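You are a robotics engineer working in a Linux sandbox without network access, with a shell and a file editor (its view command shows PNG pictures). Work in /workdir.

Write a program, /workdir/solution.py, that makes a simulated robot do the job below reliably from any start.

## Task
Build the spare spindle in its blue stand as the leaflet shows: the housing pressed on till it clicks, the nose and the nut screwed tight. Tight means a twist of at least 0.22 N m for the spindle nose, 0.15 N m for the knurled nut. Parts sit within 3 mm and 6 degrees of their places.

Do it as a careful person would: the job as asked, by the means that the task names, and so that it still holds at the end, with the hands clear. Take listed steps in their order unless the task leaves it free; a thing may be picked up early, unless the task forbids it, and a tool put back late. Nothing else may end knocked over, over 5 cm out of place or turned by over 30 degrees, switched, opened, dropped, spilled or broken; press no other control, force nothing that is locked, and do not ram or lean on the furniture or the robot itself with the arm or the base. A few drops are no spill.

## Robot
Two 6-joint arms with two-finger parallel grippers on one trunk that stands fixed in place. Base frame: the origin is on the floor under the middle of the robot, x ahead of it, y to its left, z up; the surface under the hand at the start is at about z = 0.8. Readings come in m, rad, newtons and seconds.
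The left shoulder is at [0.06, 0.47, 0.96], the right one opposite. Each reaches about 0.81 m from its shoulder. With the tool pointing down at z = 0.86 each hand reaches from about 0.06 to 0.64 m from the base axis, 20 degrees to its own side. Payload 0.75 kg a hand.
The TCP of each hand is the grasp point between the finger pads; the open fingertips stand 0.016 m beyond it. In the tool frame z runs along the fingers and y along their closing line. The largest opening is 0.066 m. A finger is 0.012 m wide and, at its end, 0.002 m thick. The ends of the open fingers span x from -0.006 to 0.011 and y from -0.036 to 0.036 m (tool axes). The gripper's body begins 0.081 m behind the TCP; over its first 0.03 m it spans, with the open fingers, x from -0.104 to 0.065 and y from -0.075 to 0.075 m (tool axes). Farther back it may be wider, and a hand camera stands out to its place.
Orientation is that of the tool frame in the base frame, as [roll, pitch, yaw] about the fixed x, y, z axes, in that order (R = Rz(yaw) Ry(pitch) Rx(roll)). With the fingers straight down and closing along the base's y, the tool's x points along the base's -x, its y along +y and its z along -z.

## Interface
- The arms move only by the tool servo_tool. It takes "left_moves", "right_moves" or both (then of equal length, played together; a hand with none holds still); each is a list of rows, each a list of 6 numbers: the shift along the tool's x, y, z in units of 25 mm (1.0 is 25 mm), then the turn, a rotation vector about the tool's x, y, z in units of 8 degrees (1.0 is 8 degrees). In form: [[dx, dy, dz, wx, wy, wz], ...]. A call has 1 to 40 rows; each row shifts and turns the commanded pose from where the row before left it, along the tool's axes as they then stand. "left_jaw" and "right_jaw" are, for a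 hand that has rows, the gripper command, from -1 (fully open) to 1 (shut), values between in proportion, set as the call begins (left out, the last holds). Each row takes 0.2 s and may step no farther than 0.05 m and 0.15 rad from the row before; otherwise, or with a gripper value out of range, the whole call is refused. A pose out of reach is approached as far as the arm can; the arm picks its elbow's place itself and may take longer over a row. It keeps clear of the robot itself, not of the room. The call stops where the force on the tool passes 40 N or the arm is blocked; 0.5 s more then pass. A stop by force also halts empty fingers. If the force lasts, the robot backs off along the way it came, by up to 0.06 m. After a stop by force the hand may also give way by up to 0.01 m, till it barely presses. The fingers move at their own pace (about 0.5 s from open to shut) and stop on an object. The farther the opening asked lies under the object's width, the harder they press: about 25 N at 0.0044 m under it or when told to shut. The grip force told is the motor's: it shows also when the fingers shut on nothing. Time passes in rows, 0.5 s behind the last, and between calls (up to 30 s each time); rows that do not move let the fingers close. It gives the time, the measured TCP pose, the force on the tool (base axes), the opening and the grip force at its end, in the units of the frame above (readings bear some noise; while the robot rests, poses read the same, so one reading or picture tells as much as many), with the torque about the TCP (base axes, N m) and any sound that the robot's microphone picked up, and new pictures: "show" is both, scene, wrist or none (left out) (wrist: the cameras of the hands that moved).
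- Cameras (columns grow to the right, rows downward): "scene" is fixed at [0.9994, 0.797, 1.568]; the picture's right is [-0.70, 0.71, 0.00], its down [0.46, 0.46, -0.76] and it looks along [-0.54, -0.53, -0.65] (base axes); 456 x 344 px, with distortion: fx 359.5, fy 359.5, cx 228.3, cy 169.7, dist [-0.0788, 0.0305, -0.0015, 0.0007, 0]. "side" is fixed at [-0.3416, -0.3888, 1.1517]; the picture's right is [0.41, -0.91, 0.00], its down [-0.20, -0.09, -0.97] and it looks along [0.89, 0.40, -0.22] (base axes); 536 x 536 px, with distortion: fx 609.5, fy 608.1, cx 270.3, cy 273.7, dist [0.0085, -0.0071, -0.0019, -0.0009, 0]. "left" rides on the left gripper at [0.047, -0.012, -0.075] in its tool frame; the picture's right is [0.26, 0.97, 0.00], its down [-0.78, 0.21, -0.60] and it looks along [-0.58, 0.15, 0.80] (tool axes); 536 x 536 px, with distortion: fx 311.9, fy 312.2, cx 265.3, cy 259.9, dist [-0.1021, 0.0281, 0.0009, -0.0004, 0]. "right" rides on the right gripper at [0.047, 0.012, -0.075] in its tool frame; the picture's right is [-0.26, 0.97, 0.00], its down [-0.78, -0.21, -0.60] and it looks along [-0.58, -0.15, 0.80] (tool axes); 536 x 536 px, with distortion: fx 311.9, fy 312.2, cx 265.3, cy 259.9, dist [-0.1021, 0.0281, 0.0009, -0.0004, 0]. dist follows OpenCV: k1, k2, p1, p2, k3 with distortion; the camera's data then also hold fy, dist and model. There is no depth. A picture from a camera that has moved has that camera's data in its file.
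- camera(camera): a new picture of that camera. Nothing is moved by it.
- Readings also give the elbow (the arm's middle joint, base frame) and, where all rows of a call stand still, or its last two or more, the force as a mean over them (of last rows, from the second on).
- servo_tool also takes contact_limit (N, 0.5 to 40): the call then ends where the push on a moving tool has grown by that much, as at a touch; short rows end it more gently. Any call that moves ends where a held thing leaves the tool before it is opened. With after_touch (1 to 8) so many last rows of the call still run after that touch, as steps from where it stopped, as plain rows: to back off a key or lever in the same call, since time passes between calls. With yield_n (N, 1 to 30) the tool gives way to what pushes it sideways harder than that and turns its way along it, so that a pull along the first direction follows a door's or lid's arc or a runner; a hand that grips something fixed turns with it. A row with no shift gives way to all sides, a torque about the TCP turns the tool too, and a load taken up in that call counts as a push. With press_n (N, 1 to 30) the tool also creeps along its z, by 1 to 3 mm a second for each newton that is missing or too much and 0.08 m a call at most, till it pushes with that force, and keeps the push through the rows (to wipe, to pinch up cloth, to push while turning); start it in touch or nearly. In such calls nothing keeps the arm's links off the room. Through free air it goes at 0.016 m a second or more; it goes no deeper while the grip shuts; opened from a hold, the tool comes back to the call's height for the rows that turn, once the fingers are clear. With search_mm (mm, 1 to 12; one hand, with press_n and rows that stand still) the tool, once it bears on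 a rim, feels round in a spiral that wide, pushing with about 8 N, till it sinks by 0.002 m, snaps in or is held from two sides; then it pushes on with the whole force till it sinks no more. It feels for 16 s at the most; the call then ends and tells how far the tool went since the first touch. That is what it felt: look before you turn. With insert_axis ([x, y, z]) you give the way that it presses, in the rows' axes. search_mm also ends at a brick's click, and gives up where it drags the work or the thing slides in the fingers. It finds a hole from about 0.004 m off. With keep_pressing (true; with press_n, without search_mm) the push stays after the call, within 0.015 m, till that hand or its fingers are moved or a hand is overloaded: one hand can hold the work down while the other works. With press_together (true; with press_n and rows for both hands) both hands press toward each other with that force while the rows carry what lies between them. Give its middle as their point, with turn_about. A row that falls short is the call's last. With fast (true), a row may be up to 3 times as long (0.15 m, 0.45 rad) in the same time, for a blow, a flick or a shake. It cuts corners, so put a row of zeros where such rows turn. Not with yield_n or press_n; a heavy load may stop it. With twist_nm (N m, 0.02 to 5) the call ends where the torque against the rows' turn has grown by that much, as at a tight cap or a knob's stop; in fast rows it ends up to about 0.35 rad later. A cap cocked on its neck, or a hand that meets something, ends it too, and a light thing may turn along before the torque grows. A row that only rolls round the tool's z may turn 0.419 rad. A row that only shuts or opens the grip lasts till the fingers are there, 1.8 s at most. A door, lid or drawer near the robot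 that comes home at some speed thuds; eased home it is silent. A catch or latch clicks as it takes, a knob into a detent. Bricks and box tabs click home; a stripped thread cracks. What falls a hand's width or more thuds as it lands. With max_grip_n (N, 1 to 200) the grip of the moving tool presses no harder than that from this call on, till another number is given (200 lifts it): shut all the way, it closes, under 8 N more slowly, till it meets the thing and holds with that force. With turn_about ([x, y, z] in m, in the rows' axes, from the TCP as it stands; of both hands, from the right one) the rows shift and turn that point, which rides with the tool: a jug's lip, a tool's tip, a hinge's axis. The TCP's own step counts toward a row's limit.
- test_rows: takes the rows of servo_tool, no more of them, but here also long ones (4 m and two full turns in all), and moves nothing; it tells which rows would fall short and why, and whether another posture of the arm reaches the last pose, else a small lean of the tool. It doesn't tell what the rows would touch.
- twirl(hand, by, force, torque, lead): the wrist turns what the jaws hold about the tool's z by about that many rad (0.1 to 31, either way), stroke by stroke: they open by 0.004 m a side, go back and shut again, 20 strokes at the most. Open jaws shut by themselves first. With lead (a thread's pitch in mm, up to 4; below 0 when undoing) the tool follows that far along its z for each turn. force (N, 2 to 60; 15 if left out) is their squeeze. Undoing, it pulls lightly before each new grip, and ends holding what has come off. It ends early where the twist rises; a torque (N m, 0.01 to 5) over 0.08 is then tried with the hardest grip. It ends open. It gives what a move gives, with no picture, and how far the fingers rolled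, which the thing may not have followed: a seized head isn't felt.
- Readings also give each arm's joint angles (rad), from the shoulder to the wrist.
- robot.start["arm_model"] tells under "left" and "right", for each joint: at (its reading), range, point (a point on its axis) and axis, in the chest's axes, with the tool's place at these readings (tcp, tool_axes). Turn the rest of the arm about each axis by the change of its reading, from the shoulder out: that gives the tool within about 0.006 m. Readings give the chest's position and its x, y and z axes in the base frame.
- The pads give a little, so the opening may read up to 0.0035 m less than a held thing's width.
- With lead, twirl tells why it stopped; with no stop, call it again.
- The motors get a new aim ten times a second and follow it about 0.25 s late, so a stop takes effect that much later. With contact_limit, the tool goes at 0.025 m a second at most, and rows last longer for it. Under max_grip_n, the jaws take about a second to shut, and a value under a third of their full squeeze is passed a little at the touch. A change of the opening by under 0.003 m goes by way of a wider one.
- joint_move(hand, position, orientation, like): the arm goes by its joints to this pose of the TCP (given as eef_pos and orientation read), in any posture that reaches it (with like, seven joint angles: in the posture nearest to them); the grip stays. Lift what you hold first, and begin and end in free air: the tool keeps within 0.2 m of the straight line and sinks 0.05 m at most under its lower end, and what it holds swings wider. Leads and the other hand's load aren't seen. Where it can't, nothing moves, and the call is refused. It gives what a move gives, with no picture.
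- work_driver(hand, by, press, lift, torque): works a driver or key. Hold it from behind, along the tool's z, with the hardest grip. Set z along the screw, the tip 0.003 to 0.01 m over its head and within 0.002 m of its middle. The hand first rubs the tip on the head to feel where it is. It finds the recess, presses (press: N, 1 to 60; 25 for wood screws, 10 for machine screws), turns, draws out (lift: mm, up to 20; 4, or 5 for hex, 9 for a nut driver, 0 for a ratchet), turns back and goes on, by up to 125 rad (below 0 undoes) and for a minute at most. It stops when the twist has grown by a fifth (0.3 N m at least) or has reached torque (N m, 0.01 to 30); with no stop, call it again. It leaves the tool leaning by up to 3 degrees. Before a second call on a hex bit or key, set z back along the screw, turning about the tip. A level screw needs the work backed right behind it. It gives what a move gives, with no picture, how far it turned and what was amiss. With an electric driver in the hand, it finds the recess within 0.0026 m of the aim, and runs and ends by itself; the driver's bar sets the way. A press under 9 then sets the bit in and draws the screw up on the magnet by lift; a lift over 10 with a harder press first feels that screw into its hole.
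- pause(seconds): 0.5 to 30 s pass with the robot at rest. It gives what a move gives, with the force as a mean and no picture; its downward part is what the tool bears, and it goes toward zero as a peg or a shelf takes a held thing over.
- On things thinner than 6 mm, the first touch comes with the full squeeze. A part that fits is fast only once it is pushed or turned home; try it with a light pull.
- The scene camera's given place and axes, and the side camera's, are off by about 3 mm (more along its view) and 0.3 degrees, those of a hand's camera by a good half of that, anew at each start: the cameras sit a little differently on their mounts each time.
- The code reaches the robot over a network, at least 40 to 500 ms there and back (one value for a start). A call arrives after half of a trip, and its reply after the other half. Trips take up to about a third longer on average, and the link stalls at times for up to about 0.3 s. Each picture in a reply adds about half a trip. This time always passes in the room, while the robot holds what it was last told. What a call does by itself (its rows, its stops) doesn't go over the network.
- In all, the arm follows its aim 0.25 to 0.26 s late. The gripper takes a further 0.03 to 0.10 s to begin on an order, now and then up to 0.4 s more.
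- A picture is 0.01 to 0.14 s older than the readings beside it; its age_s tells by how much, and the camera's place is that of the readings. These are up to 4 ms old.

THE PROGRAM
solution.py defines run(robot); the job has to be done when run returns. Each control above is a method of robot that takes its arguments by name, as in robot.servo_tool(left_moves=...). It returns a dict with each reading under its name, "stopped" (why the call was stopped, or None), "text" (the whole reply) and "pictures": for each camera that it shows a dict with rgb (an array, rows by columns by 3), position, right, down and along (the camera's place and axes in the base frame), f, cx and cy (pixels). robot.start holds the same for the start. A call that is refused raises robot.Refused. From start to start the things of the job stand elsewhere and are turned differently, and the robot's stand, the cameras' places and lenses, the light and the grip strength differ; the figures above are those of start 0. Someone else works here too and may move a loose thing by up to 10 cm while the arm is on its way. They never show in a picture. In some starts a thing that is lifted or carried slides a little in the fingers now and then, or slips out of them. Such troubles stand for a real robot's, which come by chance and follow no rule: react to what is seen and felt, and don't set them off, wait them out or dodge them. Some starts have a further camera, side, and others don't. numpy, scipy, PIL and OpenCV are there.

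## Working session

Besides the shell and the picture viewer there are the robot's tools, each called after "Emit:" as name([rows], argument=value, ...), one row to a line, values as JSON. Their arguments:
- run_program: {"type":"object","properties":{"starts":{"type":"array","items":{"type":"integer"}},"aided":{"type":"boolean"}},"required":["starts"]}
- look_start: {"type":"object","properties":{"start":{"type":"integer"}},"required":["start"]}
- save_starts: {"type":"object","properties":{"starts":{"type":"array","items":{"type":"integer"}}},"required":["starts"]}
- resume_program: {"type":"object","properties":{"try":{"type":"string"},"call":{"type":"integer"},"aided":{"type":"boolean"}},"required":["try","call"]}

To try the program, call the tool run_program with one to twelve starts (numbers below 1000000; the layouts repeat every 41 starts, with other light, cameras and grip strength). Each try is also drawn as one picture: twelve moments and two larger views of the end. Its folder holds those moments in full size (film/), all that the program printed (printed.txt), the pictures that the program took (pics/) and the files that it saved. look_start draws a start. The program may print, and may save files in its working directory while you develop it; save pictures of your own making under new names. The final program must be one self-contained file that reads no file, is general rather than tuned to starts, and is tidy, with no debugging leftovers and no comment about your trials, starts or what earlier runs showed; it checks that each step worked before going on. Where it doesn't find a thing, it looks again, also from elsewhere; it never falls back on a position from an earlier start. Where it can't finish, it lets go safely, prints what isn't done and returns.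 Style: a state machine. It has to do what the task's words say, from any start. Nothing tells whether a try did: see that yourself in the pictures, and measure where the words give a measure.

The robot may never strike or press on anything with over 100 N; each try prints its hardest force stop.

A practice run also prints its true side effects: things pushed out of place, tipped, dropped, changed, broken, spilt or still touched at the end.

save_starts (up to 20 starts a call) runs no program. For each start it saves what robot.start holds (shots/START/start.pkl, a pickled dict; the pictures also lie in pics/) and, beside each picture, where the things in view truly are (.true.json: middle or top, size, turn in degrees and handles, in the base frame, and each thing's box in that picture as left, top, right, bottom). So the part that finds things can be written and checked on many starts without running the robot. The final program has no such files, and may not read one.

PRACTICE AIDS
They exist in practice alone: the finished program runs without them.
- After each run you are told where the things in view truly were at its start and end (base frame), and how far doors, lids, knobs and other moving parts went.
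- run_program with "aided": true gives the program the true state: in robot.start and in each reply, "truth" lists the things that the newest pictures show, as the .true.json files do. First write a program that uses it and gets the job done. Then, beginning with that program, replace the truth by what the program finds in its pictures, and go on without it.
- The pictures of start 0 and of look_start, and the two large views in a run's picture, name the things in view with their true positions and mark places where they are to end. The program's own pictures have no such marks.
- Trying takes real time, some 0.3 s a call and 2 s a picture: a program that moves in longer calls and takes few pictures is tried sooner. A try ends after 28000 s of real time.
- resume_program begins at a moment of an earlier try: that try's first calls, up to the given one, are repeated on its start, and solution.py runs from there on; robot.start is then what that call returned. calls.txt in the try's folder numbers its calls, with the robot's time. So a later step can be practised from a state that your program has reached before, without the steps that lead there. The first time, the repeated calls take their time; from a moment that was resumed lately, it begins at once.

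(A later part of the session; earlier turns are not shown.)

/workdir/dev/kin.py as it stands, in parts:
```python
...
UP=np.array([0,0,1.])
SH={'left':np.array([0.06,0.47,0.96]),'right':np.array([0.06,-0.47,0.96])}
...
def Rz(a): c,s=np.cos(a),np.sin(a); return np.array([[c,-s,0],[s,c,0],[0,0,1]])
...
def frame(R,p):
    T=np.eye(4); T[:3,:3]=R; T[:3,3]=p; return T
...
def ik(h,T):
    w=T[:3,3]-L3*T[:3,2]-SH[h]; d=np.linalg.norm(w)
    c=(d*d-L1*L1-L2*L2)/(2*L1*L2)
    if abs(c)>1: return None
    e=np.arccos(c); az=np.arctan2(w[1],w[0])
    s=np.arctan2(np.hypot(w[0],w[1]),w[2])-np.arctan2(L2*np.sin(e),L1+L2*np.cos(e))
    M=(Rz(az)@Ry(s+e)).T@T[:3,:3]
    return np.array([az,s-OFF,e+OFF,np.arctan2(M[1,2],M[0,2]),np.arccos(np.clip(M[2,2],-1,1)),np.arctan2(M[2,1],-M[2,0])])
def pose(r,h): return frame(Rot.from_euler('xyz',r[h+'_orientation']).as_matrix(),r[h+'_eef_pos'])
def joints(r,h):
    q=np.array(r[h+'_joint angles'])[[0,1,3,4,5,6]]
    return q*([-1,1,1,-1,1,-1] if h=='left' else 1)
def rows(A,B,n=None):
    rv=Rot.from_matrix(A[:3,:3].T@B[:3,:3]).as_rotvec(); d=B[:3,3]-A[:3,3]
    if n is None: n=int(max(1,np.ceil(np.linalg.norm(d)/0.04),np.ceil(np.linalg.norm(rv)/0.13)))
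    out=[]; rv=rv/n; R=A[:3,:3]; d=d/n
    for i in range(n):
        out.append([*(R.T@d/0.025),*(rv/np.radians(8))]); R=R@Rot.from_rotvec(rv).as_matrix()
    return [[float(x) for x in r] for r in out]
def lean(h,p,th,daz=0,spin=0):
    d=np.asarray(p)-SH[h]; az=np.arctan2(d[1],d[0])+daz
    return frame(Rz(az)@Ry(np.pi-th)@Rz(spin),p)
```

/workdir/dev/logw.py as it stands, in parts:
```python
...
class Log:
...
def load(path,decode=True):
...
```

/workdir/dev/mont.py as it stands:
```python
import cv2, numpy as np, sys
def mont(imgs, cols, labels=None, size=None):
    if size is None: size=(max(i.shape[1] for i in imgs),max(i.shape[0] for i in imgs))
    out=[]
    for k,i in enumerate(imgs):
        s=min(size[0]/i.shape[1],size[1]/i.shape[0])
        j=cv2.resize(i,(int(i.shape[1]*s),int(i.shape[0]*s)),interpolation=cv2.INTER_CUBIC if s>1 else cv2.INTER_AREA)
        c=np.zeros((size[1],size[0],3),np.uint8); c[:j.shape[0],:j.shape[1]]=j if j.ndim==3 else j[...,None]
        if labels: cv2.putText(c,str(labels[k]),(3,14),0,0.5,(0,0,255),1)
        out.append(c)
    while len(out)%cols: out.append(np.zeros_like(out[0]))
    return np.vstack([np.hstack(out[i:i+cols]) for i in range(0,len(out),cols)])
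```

```bash
cd /workdir; sed -i 's/^L1,L2,L3,OFF=.*/L1,L2,L3,OFF=0.30594,0.3,0.1997,0.1974/' dev/kin.py; cat > solution.py <<'E'
import sys; sys.path.insert(0,'/workdir/dev')
from kin import *
from logw import Log
def run(robot):
    robot=Log(robot)
    C={h:pose(robot.start,h) for h in SH}
    T={t['name']:t for t in robot.start['truth']}
    def go(h,B,show=None):
        kw={h+'_moves':rows(C[h],B)+([[0]*6] if show else [])}
        r=robot.servo_tool(**kw); C[h]=B
        if r['stopped']: print('STOP',robot.tag,r['stopped'])
        if show: robot.camera(camera=h)
    def up(h):
        B=C[h].copy(); B[2,3]=max(1.0,B[2,3]); go(h,B)
    go('left',lean('left',[0.28,0.25,1.05],0))
    for h,names in (('right',['rear cover','dust ring','brass collet','spindle nose','long trimming burr','spindle build stand']),('left',['cooling fan','large bearing','knurled nut','spindle build stand','motor housing','rotor'])):
        for n in names:
            robot.tag=n
            p=np.array(T[n]['centre']); p[2]=T[n]['foot_top_z'][1]
            for th,dist,dx in ((0,0.04,-0.005),(0.7,0.045,0.0)):
                if n in('knurled nut','spindle build stand') and th==0: th=0.25; dist=0.06
                B=lean(h,p,th); B[:3,3]-=B[:3,:3]@[dx,0,dist]
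                if ik(h,B) is None: print('no reach',n); continue
                A=B.copy(); A[2,3]=max(1.0,B[2,3]+0.02) 
                if ik(h,A) is None: A[2,3]=0.95
                go(h,A); go(h,B,True); go(h,A)
        go(h,lean(h,[0.28,0.25*np.sign(SH[h][1]),1.05],0),True)
    for h in SH:
        robot.tag='survey'
        s=np.sign(SH[h][1])
        for p,th,sp in (([0.36,0.17*s,1.08],-0.3,0),([0.40,0.12*s,1.05],0,-0.5*s),([0.33,0.25*s,1.1],-0.3,-0.5*s)):
            go(h,lean(h,p,th,0,sp),True)
        go(h,lean(h,[0.28,0.25*s,1.05],0))
E
```

```text
(no output)
```

Emit:
run_program(starts=[1], aided=true)

```text
start 1: the program ran to its end; ended at 134 s after 115 calls; force stops 0; side effects: none; picture: runs/007_start1/film.png
truly, at the start (base frame, m): rear cover middle [0.294, -0.126, 0.823], turned 50.0 degrees; small bearing middle [0.42, 0.235, 0.816], turned 82.0 degrees; rotor middle [0.475, 0.215, 0.89], turned -90.0 degrees; cooling fan middle [0.31, 0.171, 0.815], turned 92.0 degrees; large bearing middle [0.282, 0.015, 0.816], turned 177.0 degrees; dust ring middle [0.285, -0.266, 0.814], turned -29.0 degrees; brass collet middle [0.357, -0.306, 0.806], turned -49.0 degrees; long trimming burr middle [0.485, -0.23, 0.835], turned -90.0 degrees; motor housing middle [0.425, 0.156, 0.847], turned 11.0 degrees; spindle nose middle [0.397, -0.149, 0.828], turned -118.0 degrees; knurled nut middle [0.392, 0.077, 0.821], turned 30.0 degrees; spindle build stand middle [0.395, -0.01, 0.826], turned -90.0 degrees; spindle kit board middle [0.4, -0.01, 0.82], turned -90.0 degrees; spindle leaflet middle [0.4, 0.532, 0.933], turned -90.0 degrees; toggle clamp lever middle [0.629, -0.097, 0.917], turned to -0.0 degrees (shut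 0.0, open 62.0); black router burr middle [0.69, 0.181, 0.85], turned 0.0 degrees
truly, at the end (base frame, m): rear cover middle [0.294, -0.126, 0.823], turned 50.0 degrees; small bearing middle [0.42, 0.235, 0.816], turned 82.0 degrees; rotor middle [0.475, 0.215, 0.89], turned -90.0 degrees; cooling fan middle [0.31, 0.171, 0.815], turned 92.0 degrees; large bearing middle [0.282, 0.015, 0.816], turned 177.0 degrees; dust ring middle [0.285, -0.266, 0.814], turned -29.0 degrees; brass collet middle [0.357, -0.306, 0.806], turned -49.0 degrees; long trimming burr middle [0.485, -0.23, 0.835], turned -90.0 degrees; motor housing middle [0.425, 0.156, 0.847], turned 11.0 degrees; spindle nose middle [0.397, -0.149, 0.828], turned -118.0 degrees; knurled nut middle [0.392, 0.077, 0.821], turned 30.0 degrees; spindle build stand middle [0.395, -0.01, 0.826], turned -90.0 degrees; spindle leaflet middle [0.4, 0.532, 0.933], turned -90.0 degrees; spindle kit board middle [0.4, -0.01, 0.82], turned -90.0 degrees; toggle clamp lever middle [0.629, -0.097, 0.917], turned to -0.0 degrees (shut 0.0, open 62.0)
truly, parts that move: toggle clamp lever turns from 0 (shut) to 62 (open) degrees: -0 at the start, -0 to -0 on the way, -0 at the end; toggle clamp arm turns from -1 (shut) to 100 (open) degrees: 0 at the start, 0 to 0 on the way, 0 at the end
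```

```bash
cd /workdir; cat runs/007_start1/printed.txt; python3 - <<'E'
import sys; sys.path.insert(0,'dev')
from mont import *; from logw import load
L=load('runs/007_start1/log.pkl')
print(sum(e['dt'] for e in L), [round(e['dt'],1) for e in L if e['name']=='camera'])
P=[(e['n'],e['tag'],list(e['r']['pictures'].values())[0]) for e in L[1:] if e['r'].get('pictures')]
for k in range(0,len(P),12):
    cv2.imwrite(f'v/a{k//12}.png',mont([p[2]['rgb'][:380,40:500,::-1] for p in P[k:k+12]],4,[f'{p[0]} {p[1]}' for p in P[k:k+12]]))
print(len(P))
E
```

```text
108.04611992835999 [1.3, 1.6, 1.1, 1.3, 1.4, 1.2, 1.1, 1.0, 1.1, 1.0, 1.2, 1.1, 1.1, 1.2, 1.0, 1.2, 1.1, 1.3, 1.3, 1.3, 1.1, 1.3, 1.3, 1.2, 1.3, 1.3, 1.1, 1.2, 1.3, 1.2, 1.2, 1.2]
32
```

View /workdir/v/a0.png

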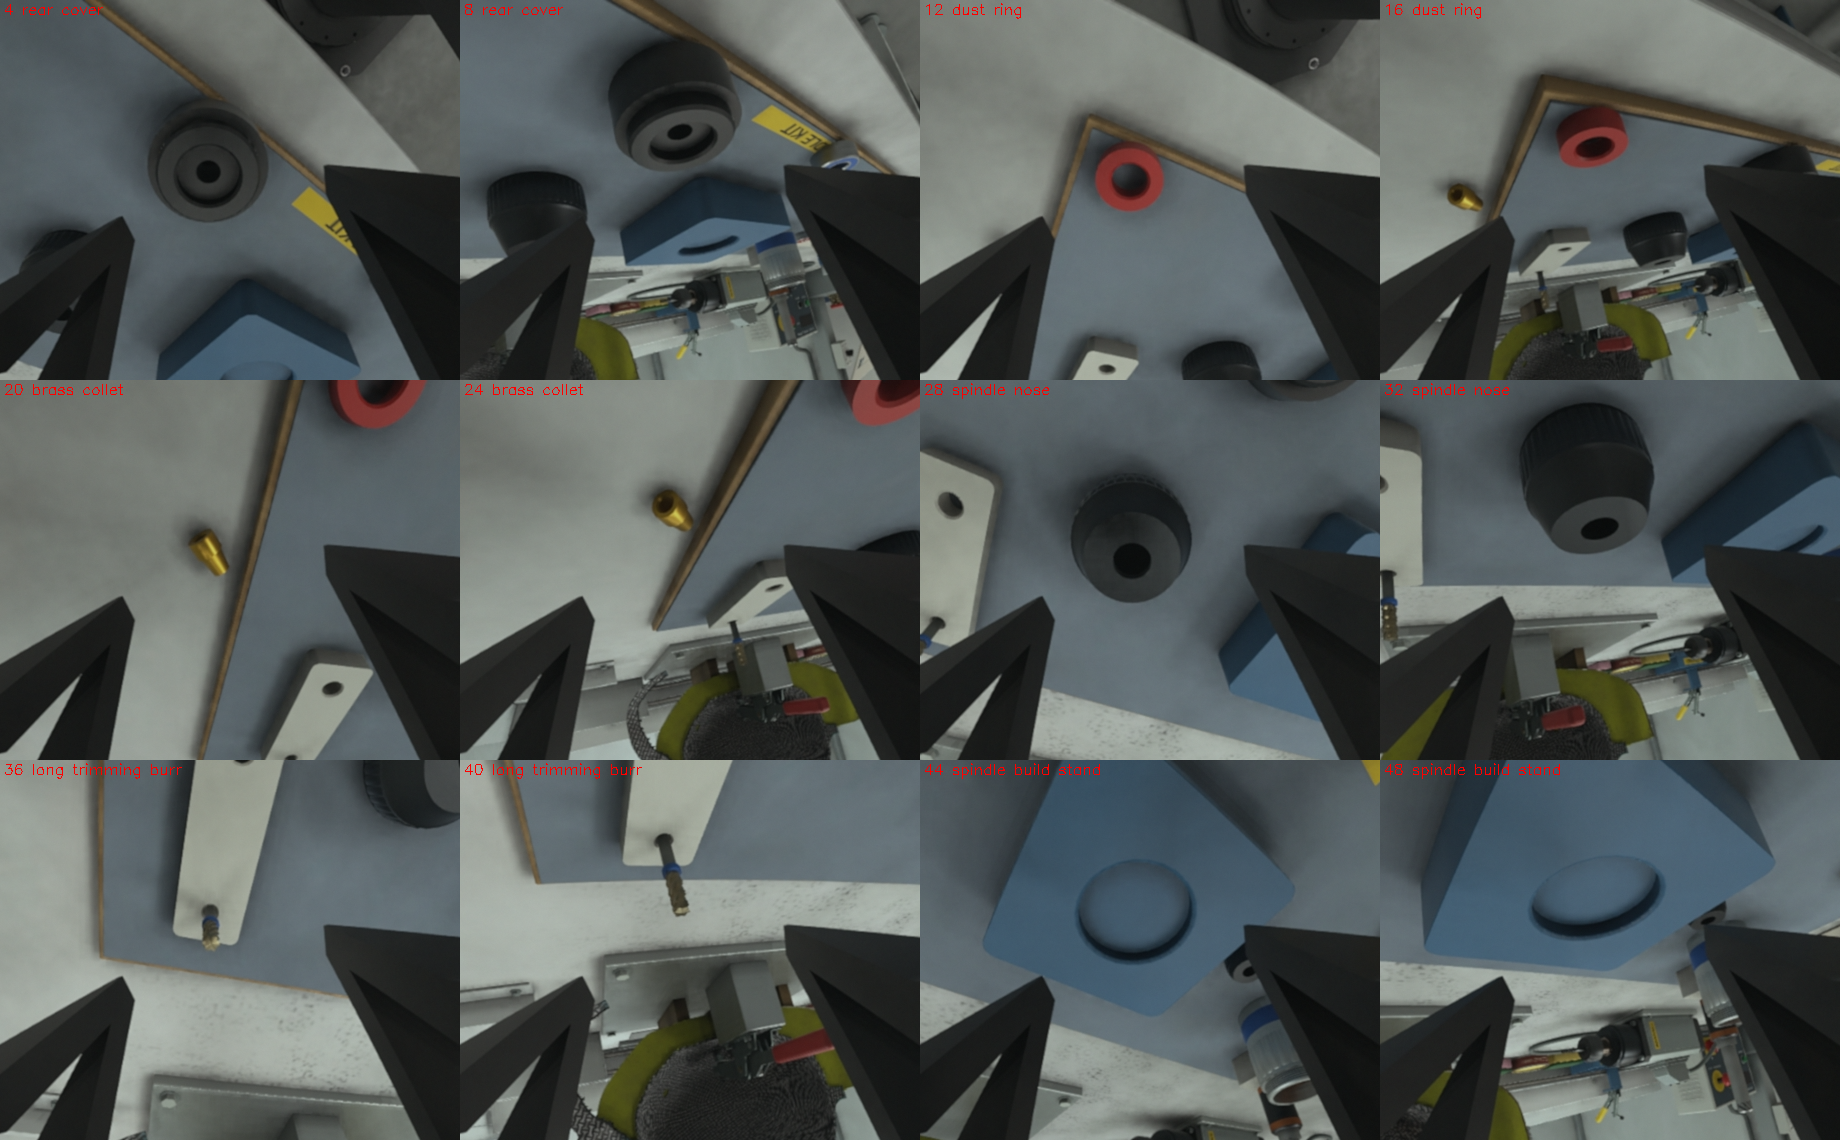

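View /workdir/v/a1.png

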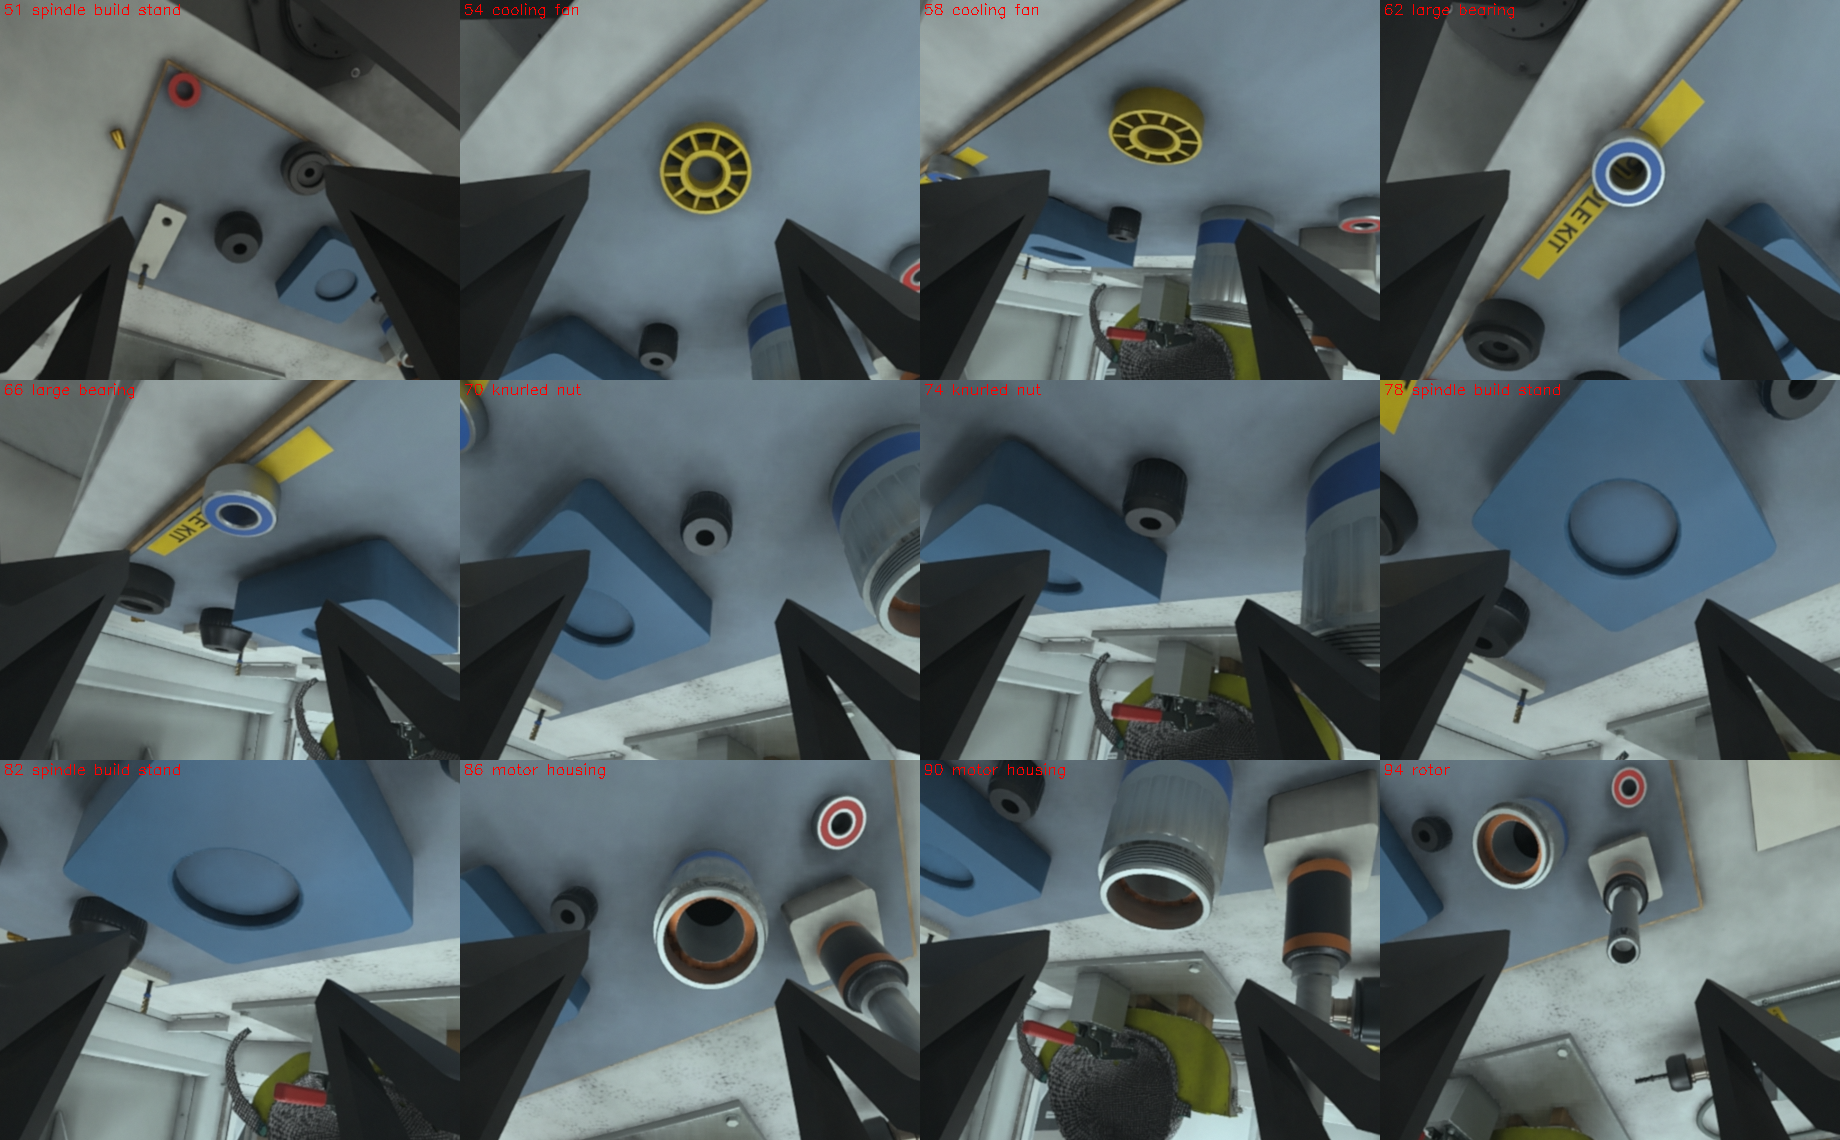

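```bash
cd /workdir; cat > dev/vis.py <<'E'
import cv2, numpy as np
from scipy.spatial.transform import Rotation as Rot
from kin import *
MM=1e-3
inv=np.linalg.inv
def unit(v): return v/np.linalg.norm(v,axis=-1,keepdims=True)
def apply(T,p): return p@T[:3,:3].T+T[:3,3]
def rot(v): return cv2.Rodrigues(np.asarray(v,float))[0]
def rotvec(R): return Rot.from_matrix(R).as_rotvec()
def moved(T,d,about):
    R=rot(d[3:6]); return frame(R@T[:3,:3],R@(T[:3,3]-about)+about+d[:3])
class View:
    def __init__(s,p):
        s.rgb=p['rgb']; s.f=np.array([p['f'],p.get('fy',p['f'])]); s.c=np.array([p['cx'],p['cy']]); s.dist=np.array(p.get('dist',np.zeros(5)),float)
        s.read=frame(Rot.from_matrix(np.c_[p['right'],p['down'],p['along']]).as_matrix(),p['position']); s.T=s.read.copy()
        s.img=cv2.GaussianBlur(s.rgb.astype(np.float32),(0,0),0.7); s.h,s.w=s.rgb.shape[:2]
    def pix(s,P):
        z=np.maximum(P[...,2],1e-3); x=np.clip(P[...,0]/z,-2,2); y=np.clip(P[...,1]/z,-2,2); k1,k2,p1,p2,k3=s.dist; r=x*x+y*y
        g=1+r*(k1+r*(k2+r*k3))
        return np.stack([x*g+2*p1*x*y+p2*(r+2*x*x),y*g+p1*(r+2*y*y)+2*p2*x*y],-1)*s.f+s.c
    def project(s,P,T=None): return s.pix(apply(inv(s.T if T is None else T),np.asarray(P,float)))
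    def rays(s,u):
        K=np.array([[s.f[0],0,s.c[0]],[0,s.f[1],s.c[1]],[0,0,1]])
        x=cv2.undistortPointsIter(np.asarray(u,float).reshape(-1,1,2),K,s.dist,None,None,(1,20,0)).reshape(-1,2)
        return unit(np.c_[x,np.ones(len(x))])@s.T[:3,:3].T
    def on_plane(s,u,z):
        d=s.rays(u); return s.T[:3,3]+d*((z-s.T[2,3])/d[:,2])[:,None]
    def sample(s,u,img=None):
        u=u.astype(np.float32); return cv2.remap(s.img if img is None else img,u[...,0],u[...,1],cv2.INTER_LINEAR,borderMode=cv2.BORDER_REPLICATE)
class Lathe:
    """profile (r,z) mm, counter-clockwise in the r-z plane (outer wall upward)"""
    def __init__(s,prof,skip=()):
        s.p=np.array(prof,float)[:,:2]*MM; s.q=np.roll(s.p,-1,0); d=unit(s.q-s.p); s.n=np.c_[d[:,1],-d[:,0]]; s.skip=skip
        s.vn=unit(s.n+np.roll(s.n,1,0)+1e-9)
    def edges(s,c,step):
        P=[];T=[];N=[];G=[]; rho=np.hypot(c[0],c[1]); ph=np.arctan2(c[1],c[0])
        for i,(r,z) in enumerate(s.p):
            if r>1e-5 and i not in s.skip:
                a=ph+np.linspace(0,2*np.pi,max(12,int(2*np.pi*r/step)),endpoint=False); e=np.c_[np.cos(a),np.sin(a),0*a]
                P.append(e*r+UP*z); T.append(np.cross(UP,e)); N.append(e*s.vn[i,0]+UP*s.vn[i,1]); G.append(np.full(len(a),i))
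            nr,nz=s.n[i]; L=np.linalg.norm(s.q[i]-s.p[i])
            if nr>0.2 and L>1.4*MM:
                k=(r-nz/nr*(c[2]-z))/max(rho,1e-9)
                if abs(k)<1:
                    m=max(1,int(L/step)); t=((np.arange(m)+0.5)/m)[:,None]; rz=s.p[i]+t*(s.q[i]-s.p[i])
                    for sg in (-1,1):
                        a=ph+sg*np.arccos(k); e=np.array([np.cos(a),np.sin(a),0])
                        P.append(rz[:,:1]*e+rz[:,1:]*UP); T.append(np.tile(-nz*e+nr*UP,(m,1))); N.append(np.tile(nr*e+nz*UP,(m,1))); G.append(np.full(m,100+i))
        return np.vstack(P),np.vstack(T),np.vstack(N),np.concatenate(G)
    def hides(s,P,c):
        d=c-P; hit=np.zeros(len(P),bool)
        A=d[:,0]**2+d[:,1]**2; B=P[:,0]*d[:,0]+P[:,1]*d[:,1]; C=P[:,0]**2+P[:,1]**2
        with np.errstate(all='ignore'):
            for (r0,z0),(r1,z1) in zip(s.p,s.q):
                if abs(z1-z0)<1e-7:
                    t=(z0-P[:,2])/d[:,2]; rr=A*t*t+2*B*t+C
                    hit|=(t>0)&(t<1)&(rr>=min(r0,r1)**2)&(rr<=max(r0,r1)**2)
                elif max(r0,r1)>0:
                    k=(r1-r0)/(z1-z0); u=r0+k*(P[:,2]-z0); v=k*d[:,2]
                    a=A-v*v; b=B-u*v; root=np.sqrt(b*b-a*(C-u*u))
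                    for t in ((-b+root)/a,(-b-root)/a):
                        z=P[:,2]+t*d[:,2]; hit|=(t>0)&(t<1)&(z>=min(z0,z1))&(z<=max(z0,z1))
        return hit
class Block:
    def __init__(s,x,y,a,b,z0,z1,r,foot=True):
        x,y,a,b,z0,z1,r=np.array([x,y,a,b,z0,z1,r])*MM; s.mid=np.array([x,y,0]); s.a,s.b,s.z0,s.z1,s.r=a/2-r,b/2-r,z0,z1,r; s.foot=foot
        t=np.arange(16)*np.pi/8; n=np.c_[np.cos(t),np.sin(t),0*t]
        s.N=np.vstack([n,UP,-UP]); s.D=np.r_[n@s.mid+abs(n[:,0])*s.a+abs(n[:,1])*s.b+r,z1,-z0]
    def edges(s,c,step):
        P=[];N=[];G=[];T=[]
        for k in range(4):
            R=Rz(k*np.pi/2); a,b=(s.a,s.b) if k%2==0 else (s.b,s.a); m=max(2,int(2*b/step))
            y=((np.arange(m)+.5)/m*2-1)*b; p=np.c_[np.full(m,a+s.r),y,0*y]; n=np.tile([1.,0,0],(m,1))
            m=int(s.r*1.57/step+0.5)
            if m:
                t=(np.arange(m)+.5)/m*np.pi/2; e=np.c_[np.cos(t),np.sin(t),0*t]; p=np.vstack([p,[a,b,0]+s.r*e]); n=np.vstack([n,e])
            p=p@R.T+s.mid; n=n@R.T
            for j,z in enumerate((s.z1,s.z0) if s.foot else (s.z1,)):
                P.append(p+UP*z); T.append(np.cross(UP,n)); N.append(unit(n+UP)); G.append(np.full(len(p),k+4*j))
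            o=R@[a,b,0]+s.mid; v=c-o; m=int((s.z1-s.z0)/step)
            for sg in (-1,1):
                t=np.arctan2(v[1],v[0])+sg*np.arccos(min(1,s.r/np.hypot(v[0],v[1])))
                if m and (t-k*np.pi/2)%(2*np.pi)<np.pi/2:
                    e=np.array([np.cos(t),np.sin(t),0]); z=s.z0+(np.arange(m)+.5)/m*(s.z1-s.z0)
                    P.append(o+s.r*e+z[:,None]*UP); T.append(np.tile(UP,(m,1))); N.append(np.tile(e,(m,1))); G.append(np.full(m,8))
        return np.vstack(P),np.vstack(T),np.vstack(N),np.concatenate(G)
    def hides(s,P,c):
        a=P@s.N.T-s.D; b=(c-P)@s.N.T
        with np.errstate(all='ignore'): t=-a/b
        return np.maximum(np.where(b<0,t,0).max(1),0)<np.minimum(np.where(b>=0,t,1).min(1),1)
def outline(v,shape,T,hiders=(),px=3,mask=None):
    """visible edge samples in world"""
    c=apply(inv(T),v.T[:3,3]); mid=getattr(shape,'mid',np.zeros(3))
    P,t,n,g=shape.edges(c,px*np.linalg.norm(c-mid)/v.f[0])
    Q=P+n*0.15*MM; W=apply(T,P); Pc=apply(inv(v.T),W); u=v.pix(Pc)
    ok=(Pc[:,2]>0.02)&(u>3).all(1)&(u[:,0]<v.w-4)&(u[:,1]<v.h-4)
    ok[ok]=~shape.hides(Q[ok],c); Q=apply(T,Q)
    for sh,H in hiders:
        if sh is not shape and ok.any(): Hi=inv(H); ok[ok]=~sh.hides(apply(Hi,Q[ok]),apply(Hi,v.T[:3,3]))
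    if mask is not None: ok[ok]=mask[u[ok,1].astype(int),u[ok,0].astype(int)]==0
    return W[ok],t[ok]@T[:3,:3].T,g[ok]
def normals(v,P,t):
    u=v.project(P); d=unit(v.project(P+t*1e-4)-u+1e-12); return u,np.c_[d[:,1],-d[:,0]]
def response(v,u,n,reach):
    k=np.arange(-reach-1,reach+2); t=np.c_[-n[:,1],n[:,0]]
    line=u[:,None]+k[None,:,None]*n[:,None]
    I=(v.sample(line)+v.sample(line+1.2*t[:,None])+v.sample(line-1.2*t[:,None]))/3
    g=np.linalg.norm(I[:,2:]-I[:,:-2],axis=2)/2
    lum=I[:,1:-1].mean(2)
    a,b,c=g[:,:-2],g[:,1:-1],g[:,2:]; peak=(b>a)&(b>=c)
    off=k[2:-2]+np.clip(0.5*(a-c)/np.minimum(a-2*b+c,-1e-6),-.5,.5)
    rel=b/(lum[:,1:-1]+25); st=np.where(peak,rel**2/(rel**2+0.06**2),0)
    return off,st
def soft(off,st,pred,sig):
    w=st*np.exp(-0.5*((off-pred[:,None])/sig)**2); W=w.sum(1)
    return (w*off).sum(1)/(W+1e-9),W/(W+0.15)
def draw(v,items,scale=2,box=None,gain=1):
    im=cv2.resize(np.clip(v.rgb[...,::-1]*float(gain),0,255).astype(np.uint8),None,fx=scale,fy=scale,interpolation=cv2.INTER_CUBIC)
    for k,P in enumerate(items):
        if len(P):
            for u in (v.project(P)+0.5)*scale-0.5: cv2.circle(im,(int(u[0]*16),int(u[1]*16)),12,[(0,0,255),(0,255,0),(255,0,255),(0,255,255),(255,255,0)][k%5],-1,cv2.LINE_AA,4)
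    if box is not None: x0,y0,x1,y1=[max(0,int(b*scale)) for b in box]; im=im[y0:y1,x0:x1]
    return im
def oriented(v,blur=1.5):
    gx=cv2.Sobel(v.img,cv2.CV_32F,1,0)/8; gy=cv2.Sobel(v.img,cv2.CV_32F,0,1)/8; lum=v.img.mean(2)+25
    xx=(gx*gx).sum(2); yy=(gy*gy).sum(2); xy=(gx*gy).sum(2); m=(xx+yy)/lum**2; st=m/(m+0.06**2); ang=0.5*np.arctan2(2*xy,xx-yy)
    return np.array([cv2.GaussianBlur((st*np.cos(ang-k*np.pi/12)**8).astype(np.float32),(0,0),blur) for k in range(12)])
def shift_scores(G,u,n,R):
    Gp=np.pad(G,((0,0),(R+1,R+1),(R+1,R+1))); b=np.round(np.arctan2(n[:,1],n[:,0])*12/np.pi).astype(int)%12; S=np.zeros((2*R+1,2*R+1),np.float32)
    for (x,y),k in zip(np.round(u).astype(int)+1,b): S+=Gp[k,y:y+2*R+1,x:x+2*R+1]
    return S
def fit_camera(v,bodies,mask,sigs=(6,4,3,2,1.5,1,0.8),prior=(0.01,0.05),extra=()):
    T0=v.T.copy(); c=T0[:3,3]
    for sig in sigs:
        E=[outline(v,sh,T,[b for b in list(bodies)+list(extra) if not(isinstance(sh,Lathe) and isinstance(b[0],Block))],4,mask) for sh,T in bodies]
        P=np.vstack([e[0] for e in E]); t=np.vstack([e[1] for e in E]); u,n=normals(v,P,t); off,st=response(v,u,n,int(2.5*sig+2))
        J=np.stack([((v.project(P,moved(v.T,d,v.T[:3,3]))-u)*n).sum(1)/1e-5 for d in np.eye(6)*1e-5],1)
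        x=np.zeros(6); e0=np.r_[v.T[:3,3]-c,rotvec(v.T[:3,:3]@T0[:3,:3].T)]; L=np.diag(np.repeat(prior,3)**-2.)
        for _ in range(6):
            y,w=soft(off,st,J@x,sig); w2=w/(2*sig)**2; H=(J.T*w2)@J+L; x=np.linalg.solve(H,(J.T*w2)@y-L@e0)
        r=y-J@x; v.T=moved(v.T,x,v.T[:3,3])
    return E,w,r,H
E
cat > dev/t1.py <<'E'
import sys; sys.path.insert(0,'/workdir/dev')
from vis import *; from mont import *; from logw import load
L=load('runs/007_start1/log.pkl')
V={e['n']:(e,list(e['r']['pictures'])[0],View(list(e['r']['pictures'].values())[0])) for e in L[1:] if e['r'].get('pictures')}
B=frame(np.eye(3),[0.395,-0.01,0.81])
static=[(Block(5,0,260,560,-10,0,0.5),B),(Block(0,0,110,110,0,33,8),B),(Lathe([(40,0),(40,33),(28,33),(26.5,31.5),(26.5,22),(0,22),(0,0)],skip=(0,1)),B),(Block(80,225,44,44,0,30,4),B),(Block(65,-220,90,30,0,14,4),B)]
if __name__=='__main__':
  ims=[]
  for n in (51,44,101,103,105,108,110,112):
    if n not in V: print(list(V)); continue
    e,h,v=V[n]
    E=[outline(v,sh,T,[b for b in static if isinstance(sh,Block)],4) for sh,T in static]
    ims.append(draw(v,[x[0] for x in E],1))
  cv2.imwrite('v/a.png',mont(ims,3))
E
python3 dev/t1.py
```

```text
[4, 8, 12, 16, 20, 24, 28, 32, 36, 40, 44, 48, 51, 54, 58, 62, 66, 70, 74, 78, 82, 86, 90, 94, 98, 101, 103, 105, 107, 110, 112, 114]
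```

View /workdir/v/a.png

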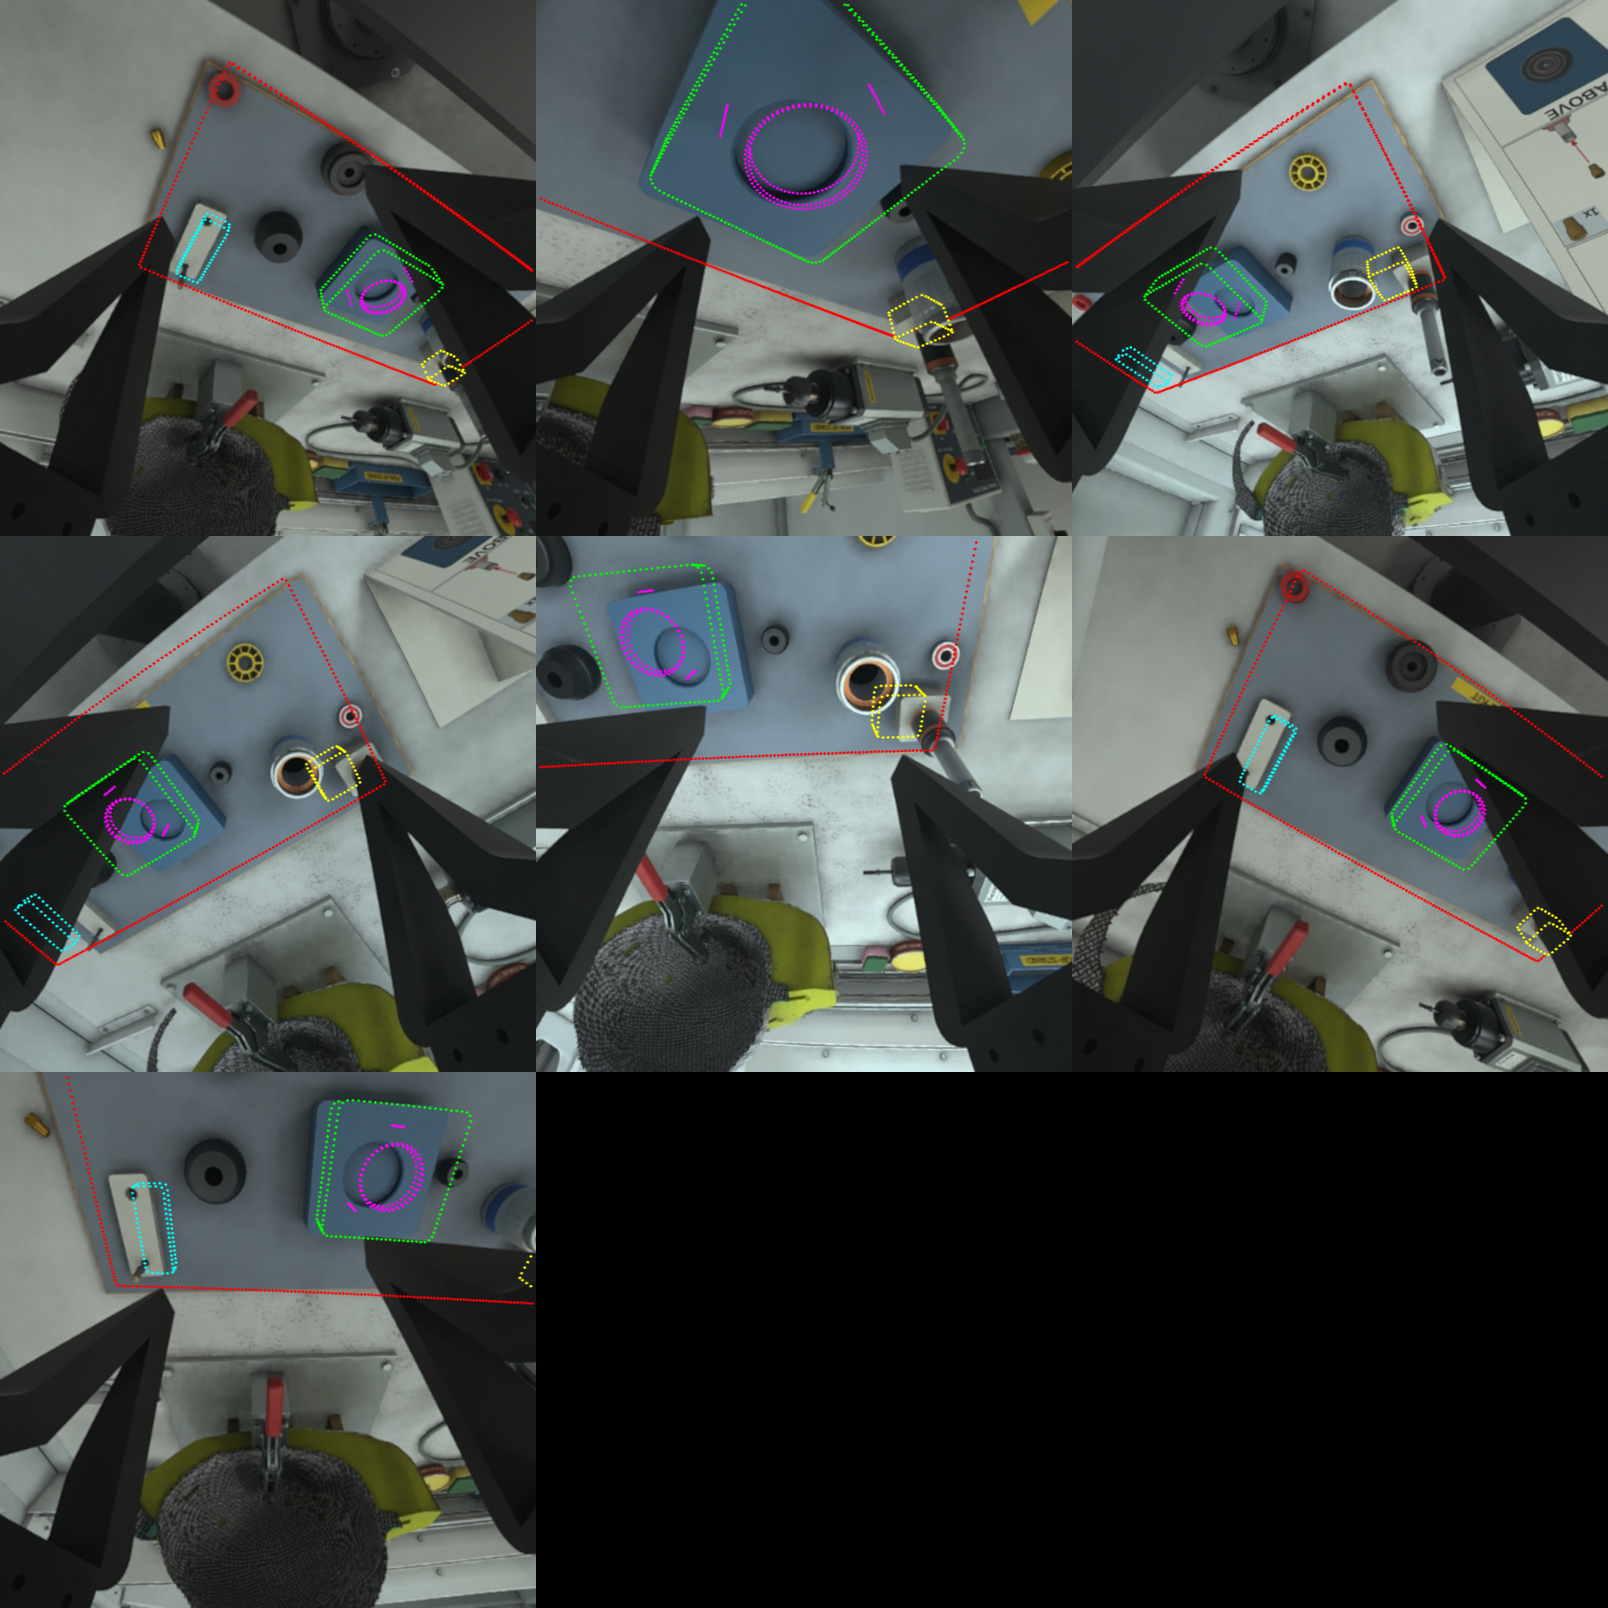

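```bash
cd /workdir; cat > dev/t2.py <<'E'
import sys; sys.path.insert(0,'/workdir/dev')
from vis import *; from mont import *
import pickle
ims=[]
for h in SH:
    A=np.array([cv2.cvtColor(pickle.load(open(f'shots/{s}/start.pkl','rb'))['pictures'][h]['rgb'],cv2.COLOR_RGB2GRAY) for s in range(41)]).astype(np.float32)
    A/=np.percentile(A,80,axis=(1,2))[:,None,None]
    m=(np.percentile(A,88,axis=0)<0.42).astype(np.uint8)
    m=cv2.morphologyEx(m,cv2.MORPH_OPEN,np.ones((3,3)))
    np.save(f'dev/mask_{h}.npy',cv2.dilate(m,np.ones((9,9))))
    ims+= [np.clip(A.mean(0)**0.6*255,0,255).astype(np.uint8),m*255]
cv2.imwrite('v/a.png',mont(ims,2))
E
python3 dev/t2.py
```

```text
(no output)
```

View /workdir/v/a.png

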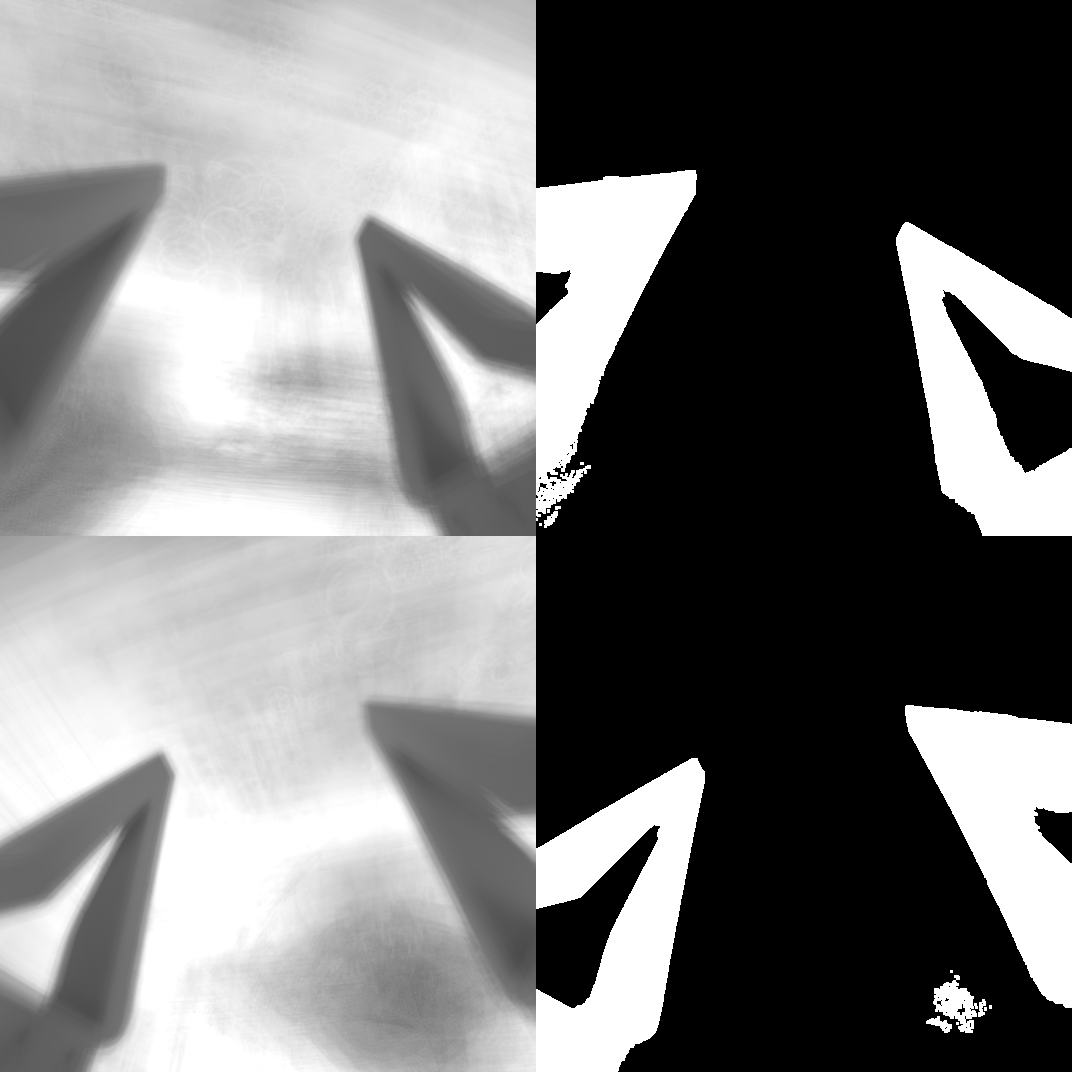

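```bash
cd /workdir; cat >> dev/vis.py <<'E'
def lookup(v,G,u,n):
    b=np.round(np.arctan2(n[...,1],n[...,0])*12/np.pi).astype(int)%12
    x=np.round(u[...,0]).astype(int); y=np.round(u[...,1]).astype(int)
    return G[b,np.clip(y,0,v.h-1),np.clip(x,0,v.w-1)]*((x>=0)&(x<v.w)&(y>=0)&(y<v.h))
def coarse(v,bodies,mask,about,span=7,step=1.0):
    G=oriented(v,2.5*step)*(mask==0)
    E=[outline(v,sh,T,[b for b in bodies if not(isinstance(sh,Lathe) and isinstance(b[0],Block))],7) for sh,T in bodies]
    P=np.vstack([e[0] for e in E]); t=np.vstack([e[1] for e in E]); u,n=normals(v,P,t)
    g=np.radians(np.arange(-span,span+.01,step)); D=np.array(np.meshgrid(g,g,g)).reshape(3,-1).T
    R=Rot.from_rotvec(D).as_matrix()
    Pc=(np.einsum('nj,kji->kni',P-about,R)+about-v.T[:3,3])@v.T[:3,:3]
    S=lookup(v,G,v.pix(Pc),n[None]).sum(1); k=S.argmax()
    v.T=moved(v.T,np.r_[0,0,0,D[k]],about); return S[k]/len(P)
E
cat > dev/t3.py <<'E'
from t1 import *
import time,pickle
ims=[];out={}
for n,(e,h,v) in V.items():
    mask=np.load(f'dev/mask_{h}.npy'); Tt=pose(e['r'],h); t0=time.time()
    s=coarse(v,static,mask,Tt[:3,3])
    E,w,r,H=fit_camera(v,static,mask,(4,3,2,1.5,1,0.8))
    Tn=v.T@inv(v.read)@Tt; D=inv(Tt)@Tn; out[n]=v.T
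    print(n,h,'%.2f %.2f %.2f'%(s,w.mean(),np.sqrt((w*r*r).sum()/w.sum())),'tool rot',np.degrees(rotvec(D[:3,:3])).round(2),'dp',((Tn-Tt)[:3,3]*1000).round(1),'sd',(np.sqrt(np.diag(inv(H)))*[1e3,1e3,1e3,57,57,57]).round(2),joints(e['r'],h).round(2))
    if n in (51,44,105,110,112,16): ims.append(draw(v,[x[0] for x in E],2,(40,0,500,360),1.3))
pickle.dump(out,open('dev/poses007.pkl','wb'))
cv2.imwrite('v/a.png',mont(ims,2))
E
python3 dev/t3.py
```

```text
Traceback (most recent call last):
  File "/workdir/dev/t3.py", line 5, in <module>
    mask=np.load(f'dev/mask_{h}.npy'); Tt=pose(e['r'],h); t0=time.time()
                                          ~~~~^^^^^^^^^^
  File "/workdir/dev/kin.py", line 24, in pose
    def pose(r,h): return frame(Rot.from_euler('xyz',r[h+'_orientation']).as_matrix(),r[h+'_eef_pos'])
                                                     ~^^^^^^^^^^^^^^^^^^
KeyError: 'right_orientation'
```

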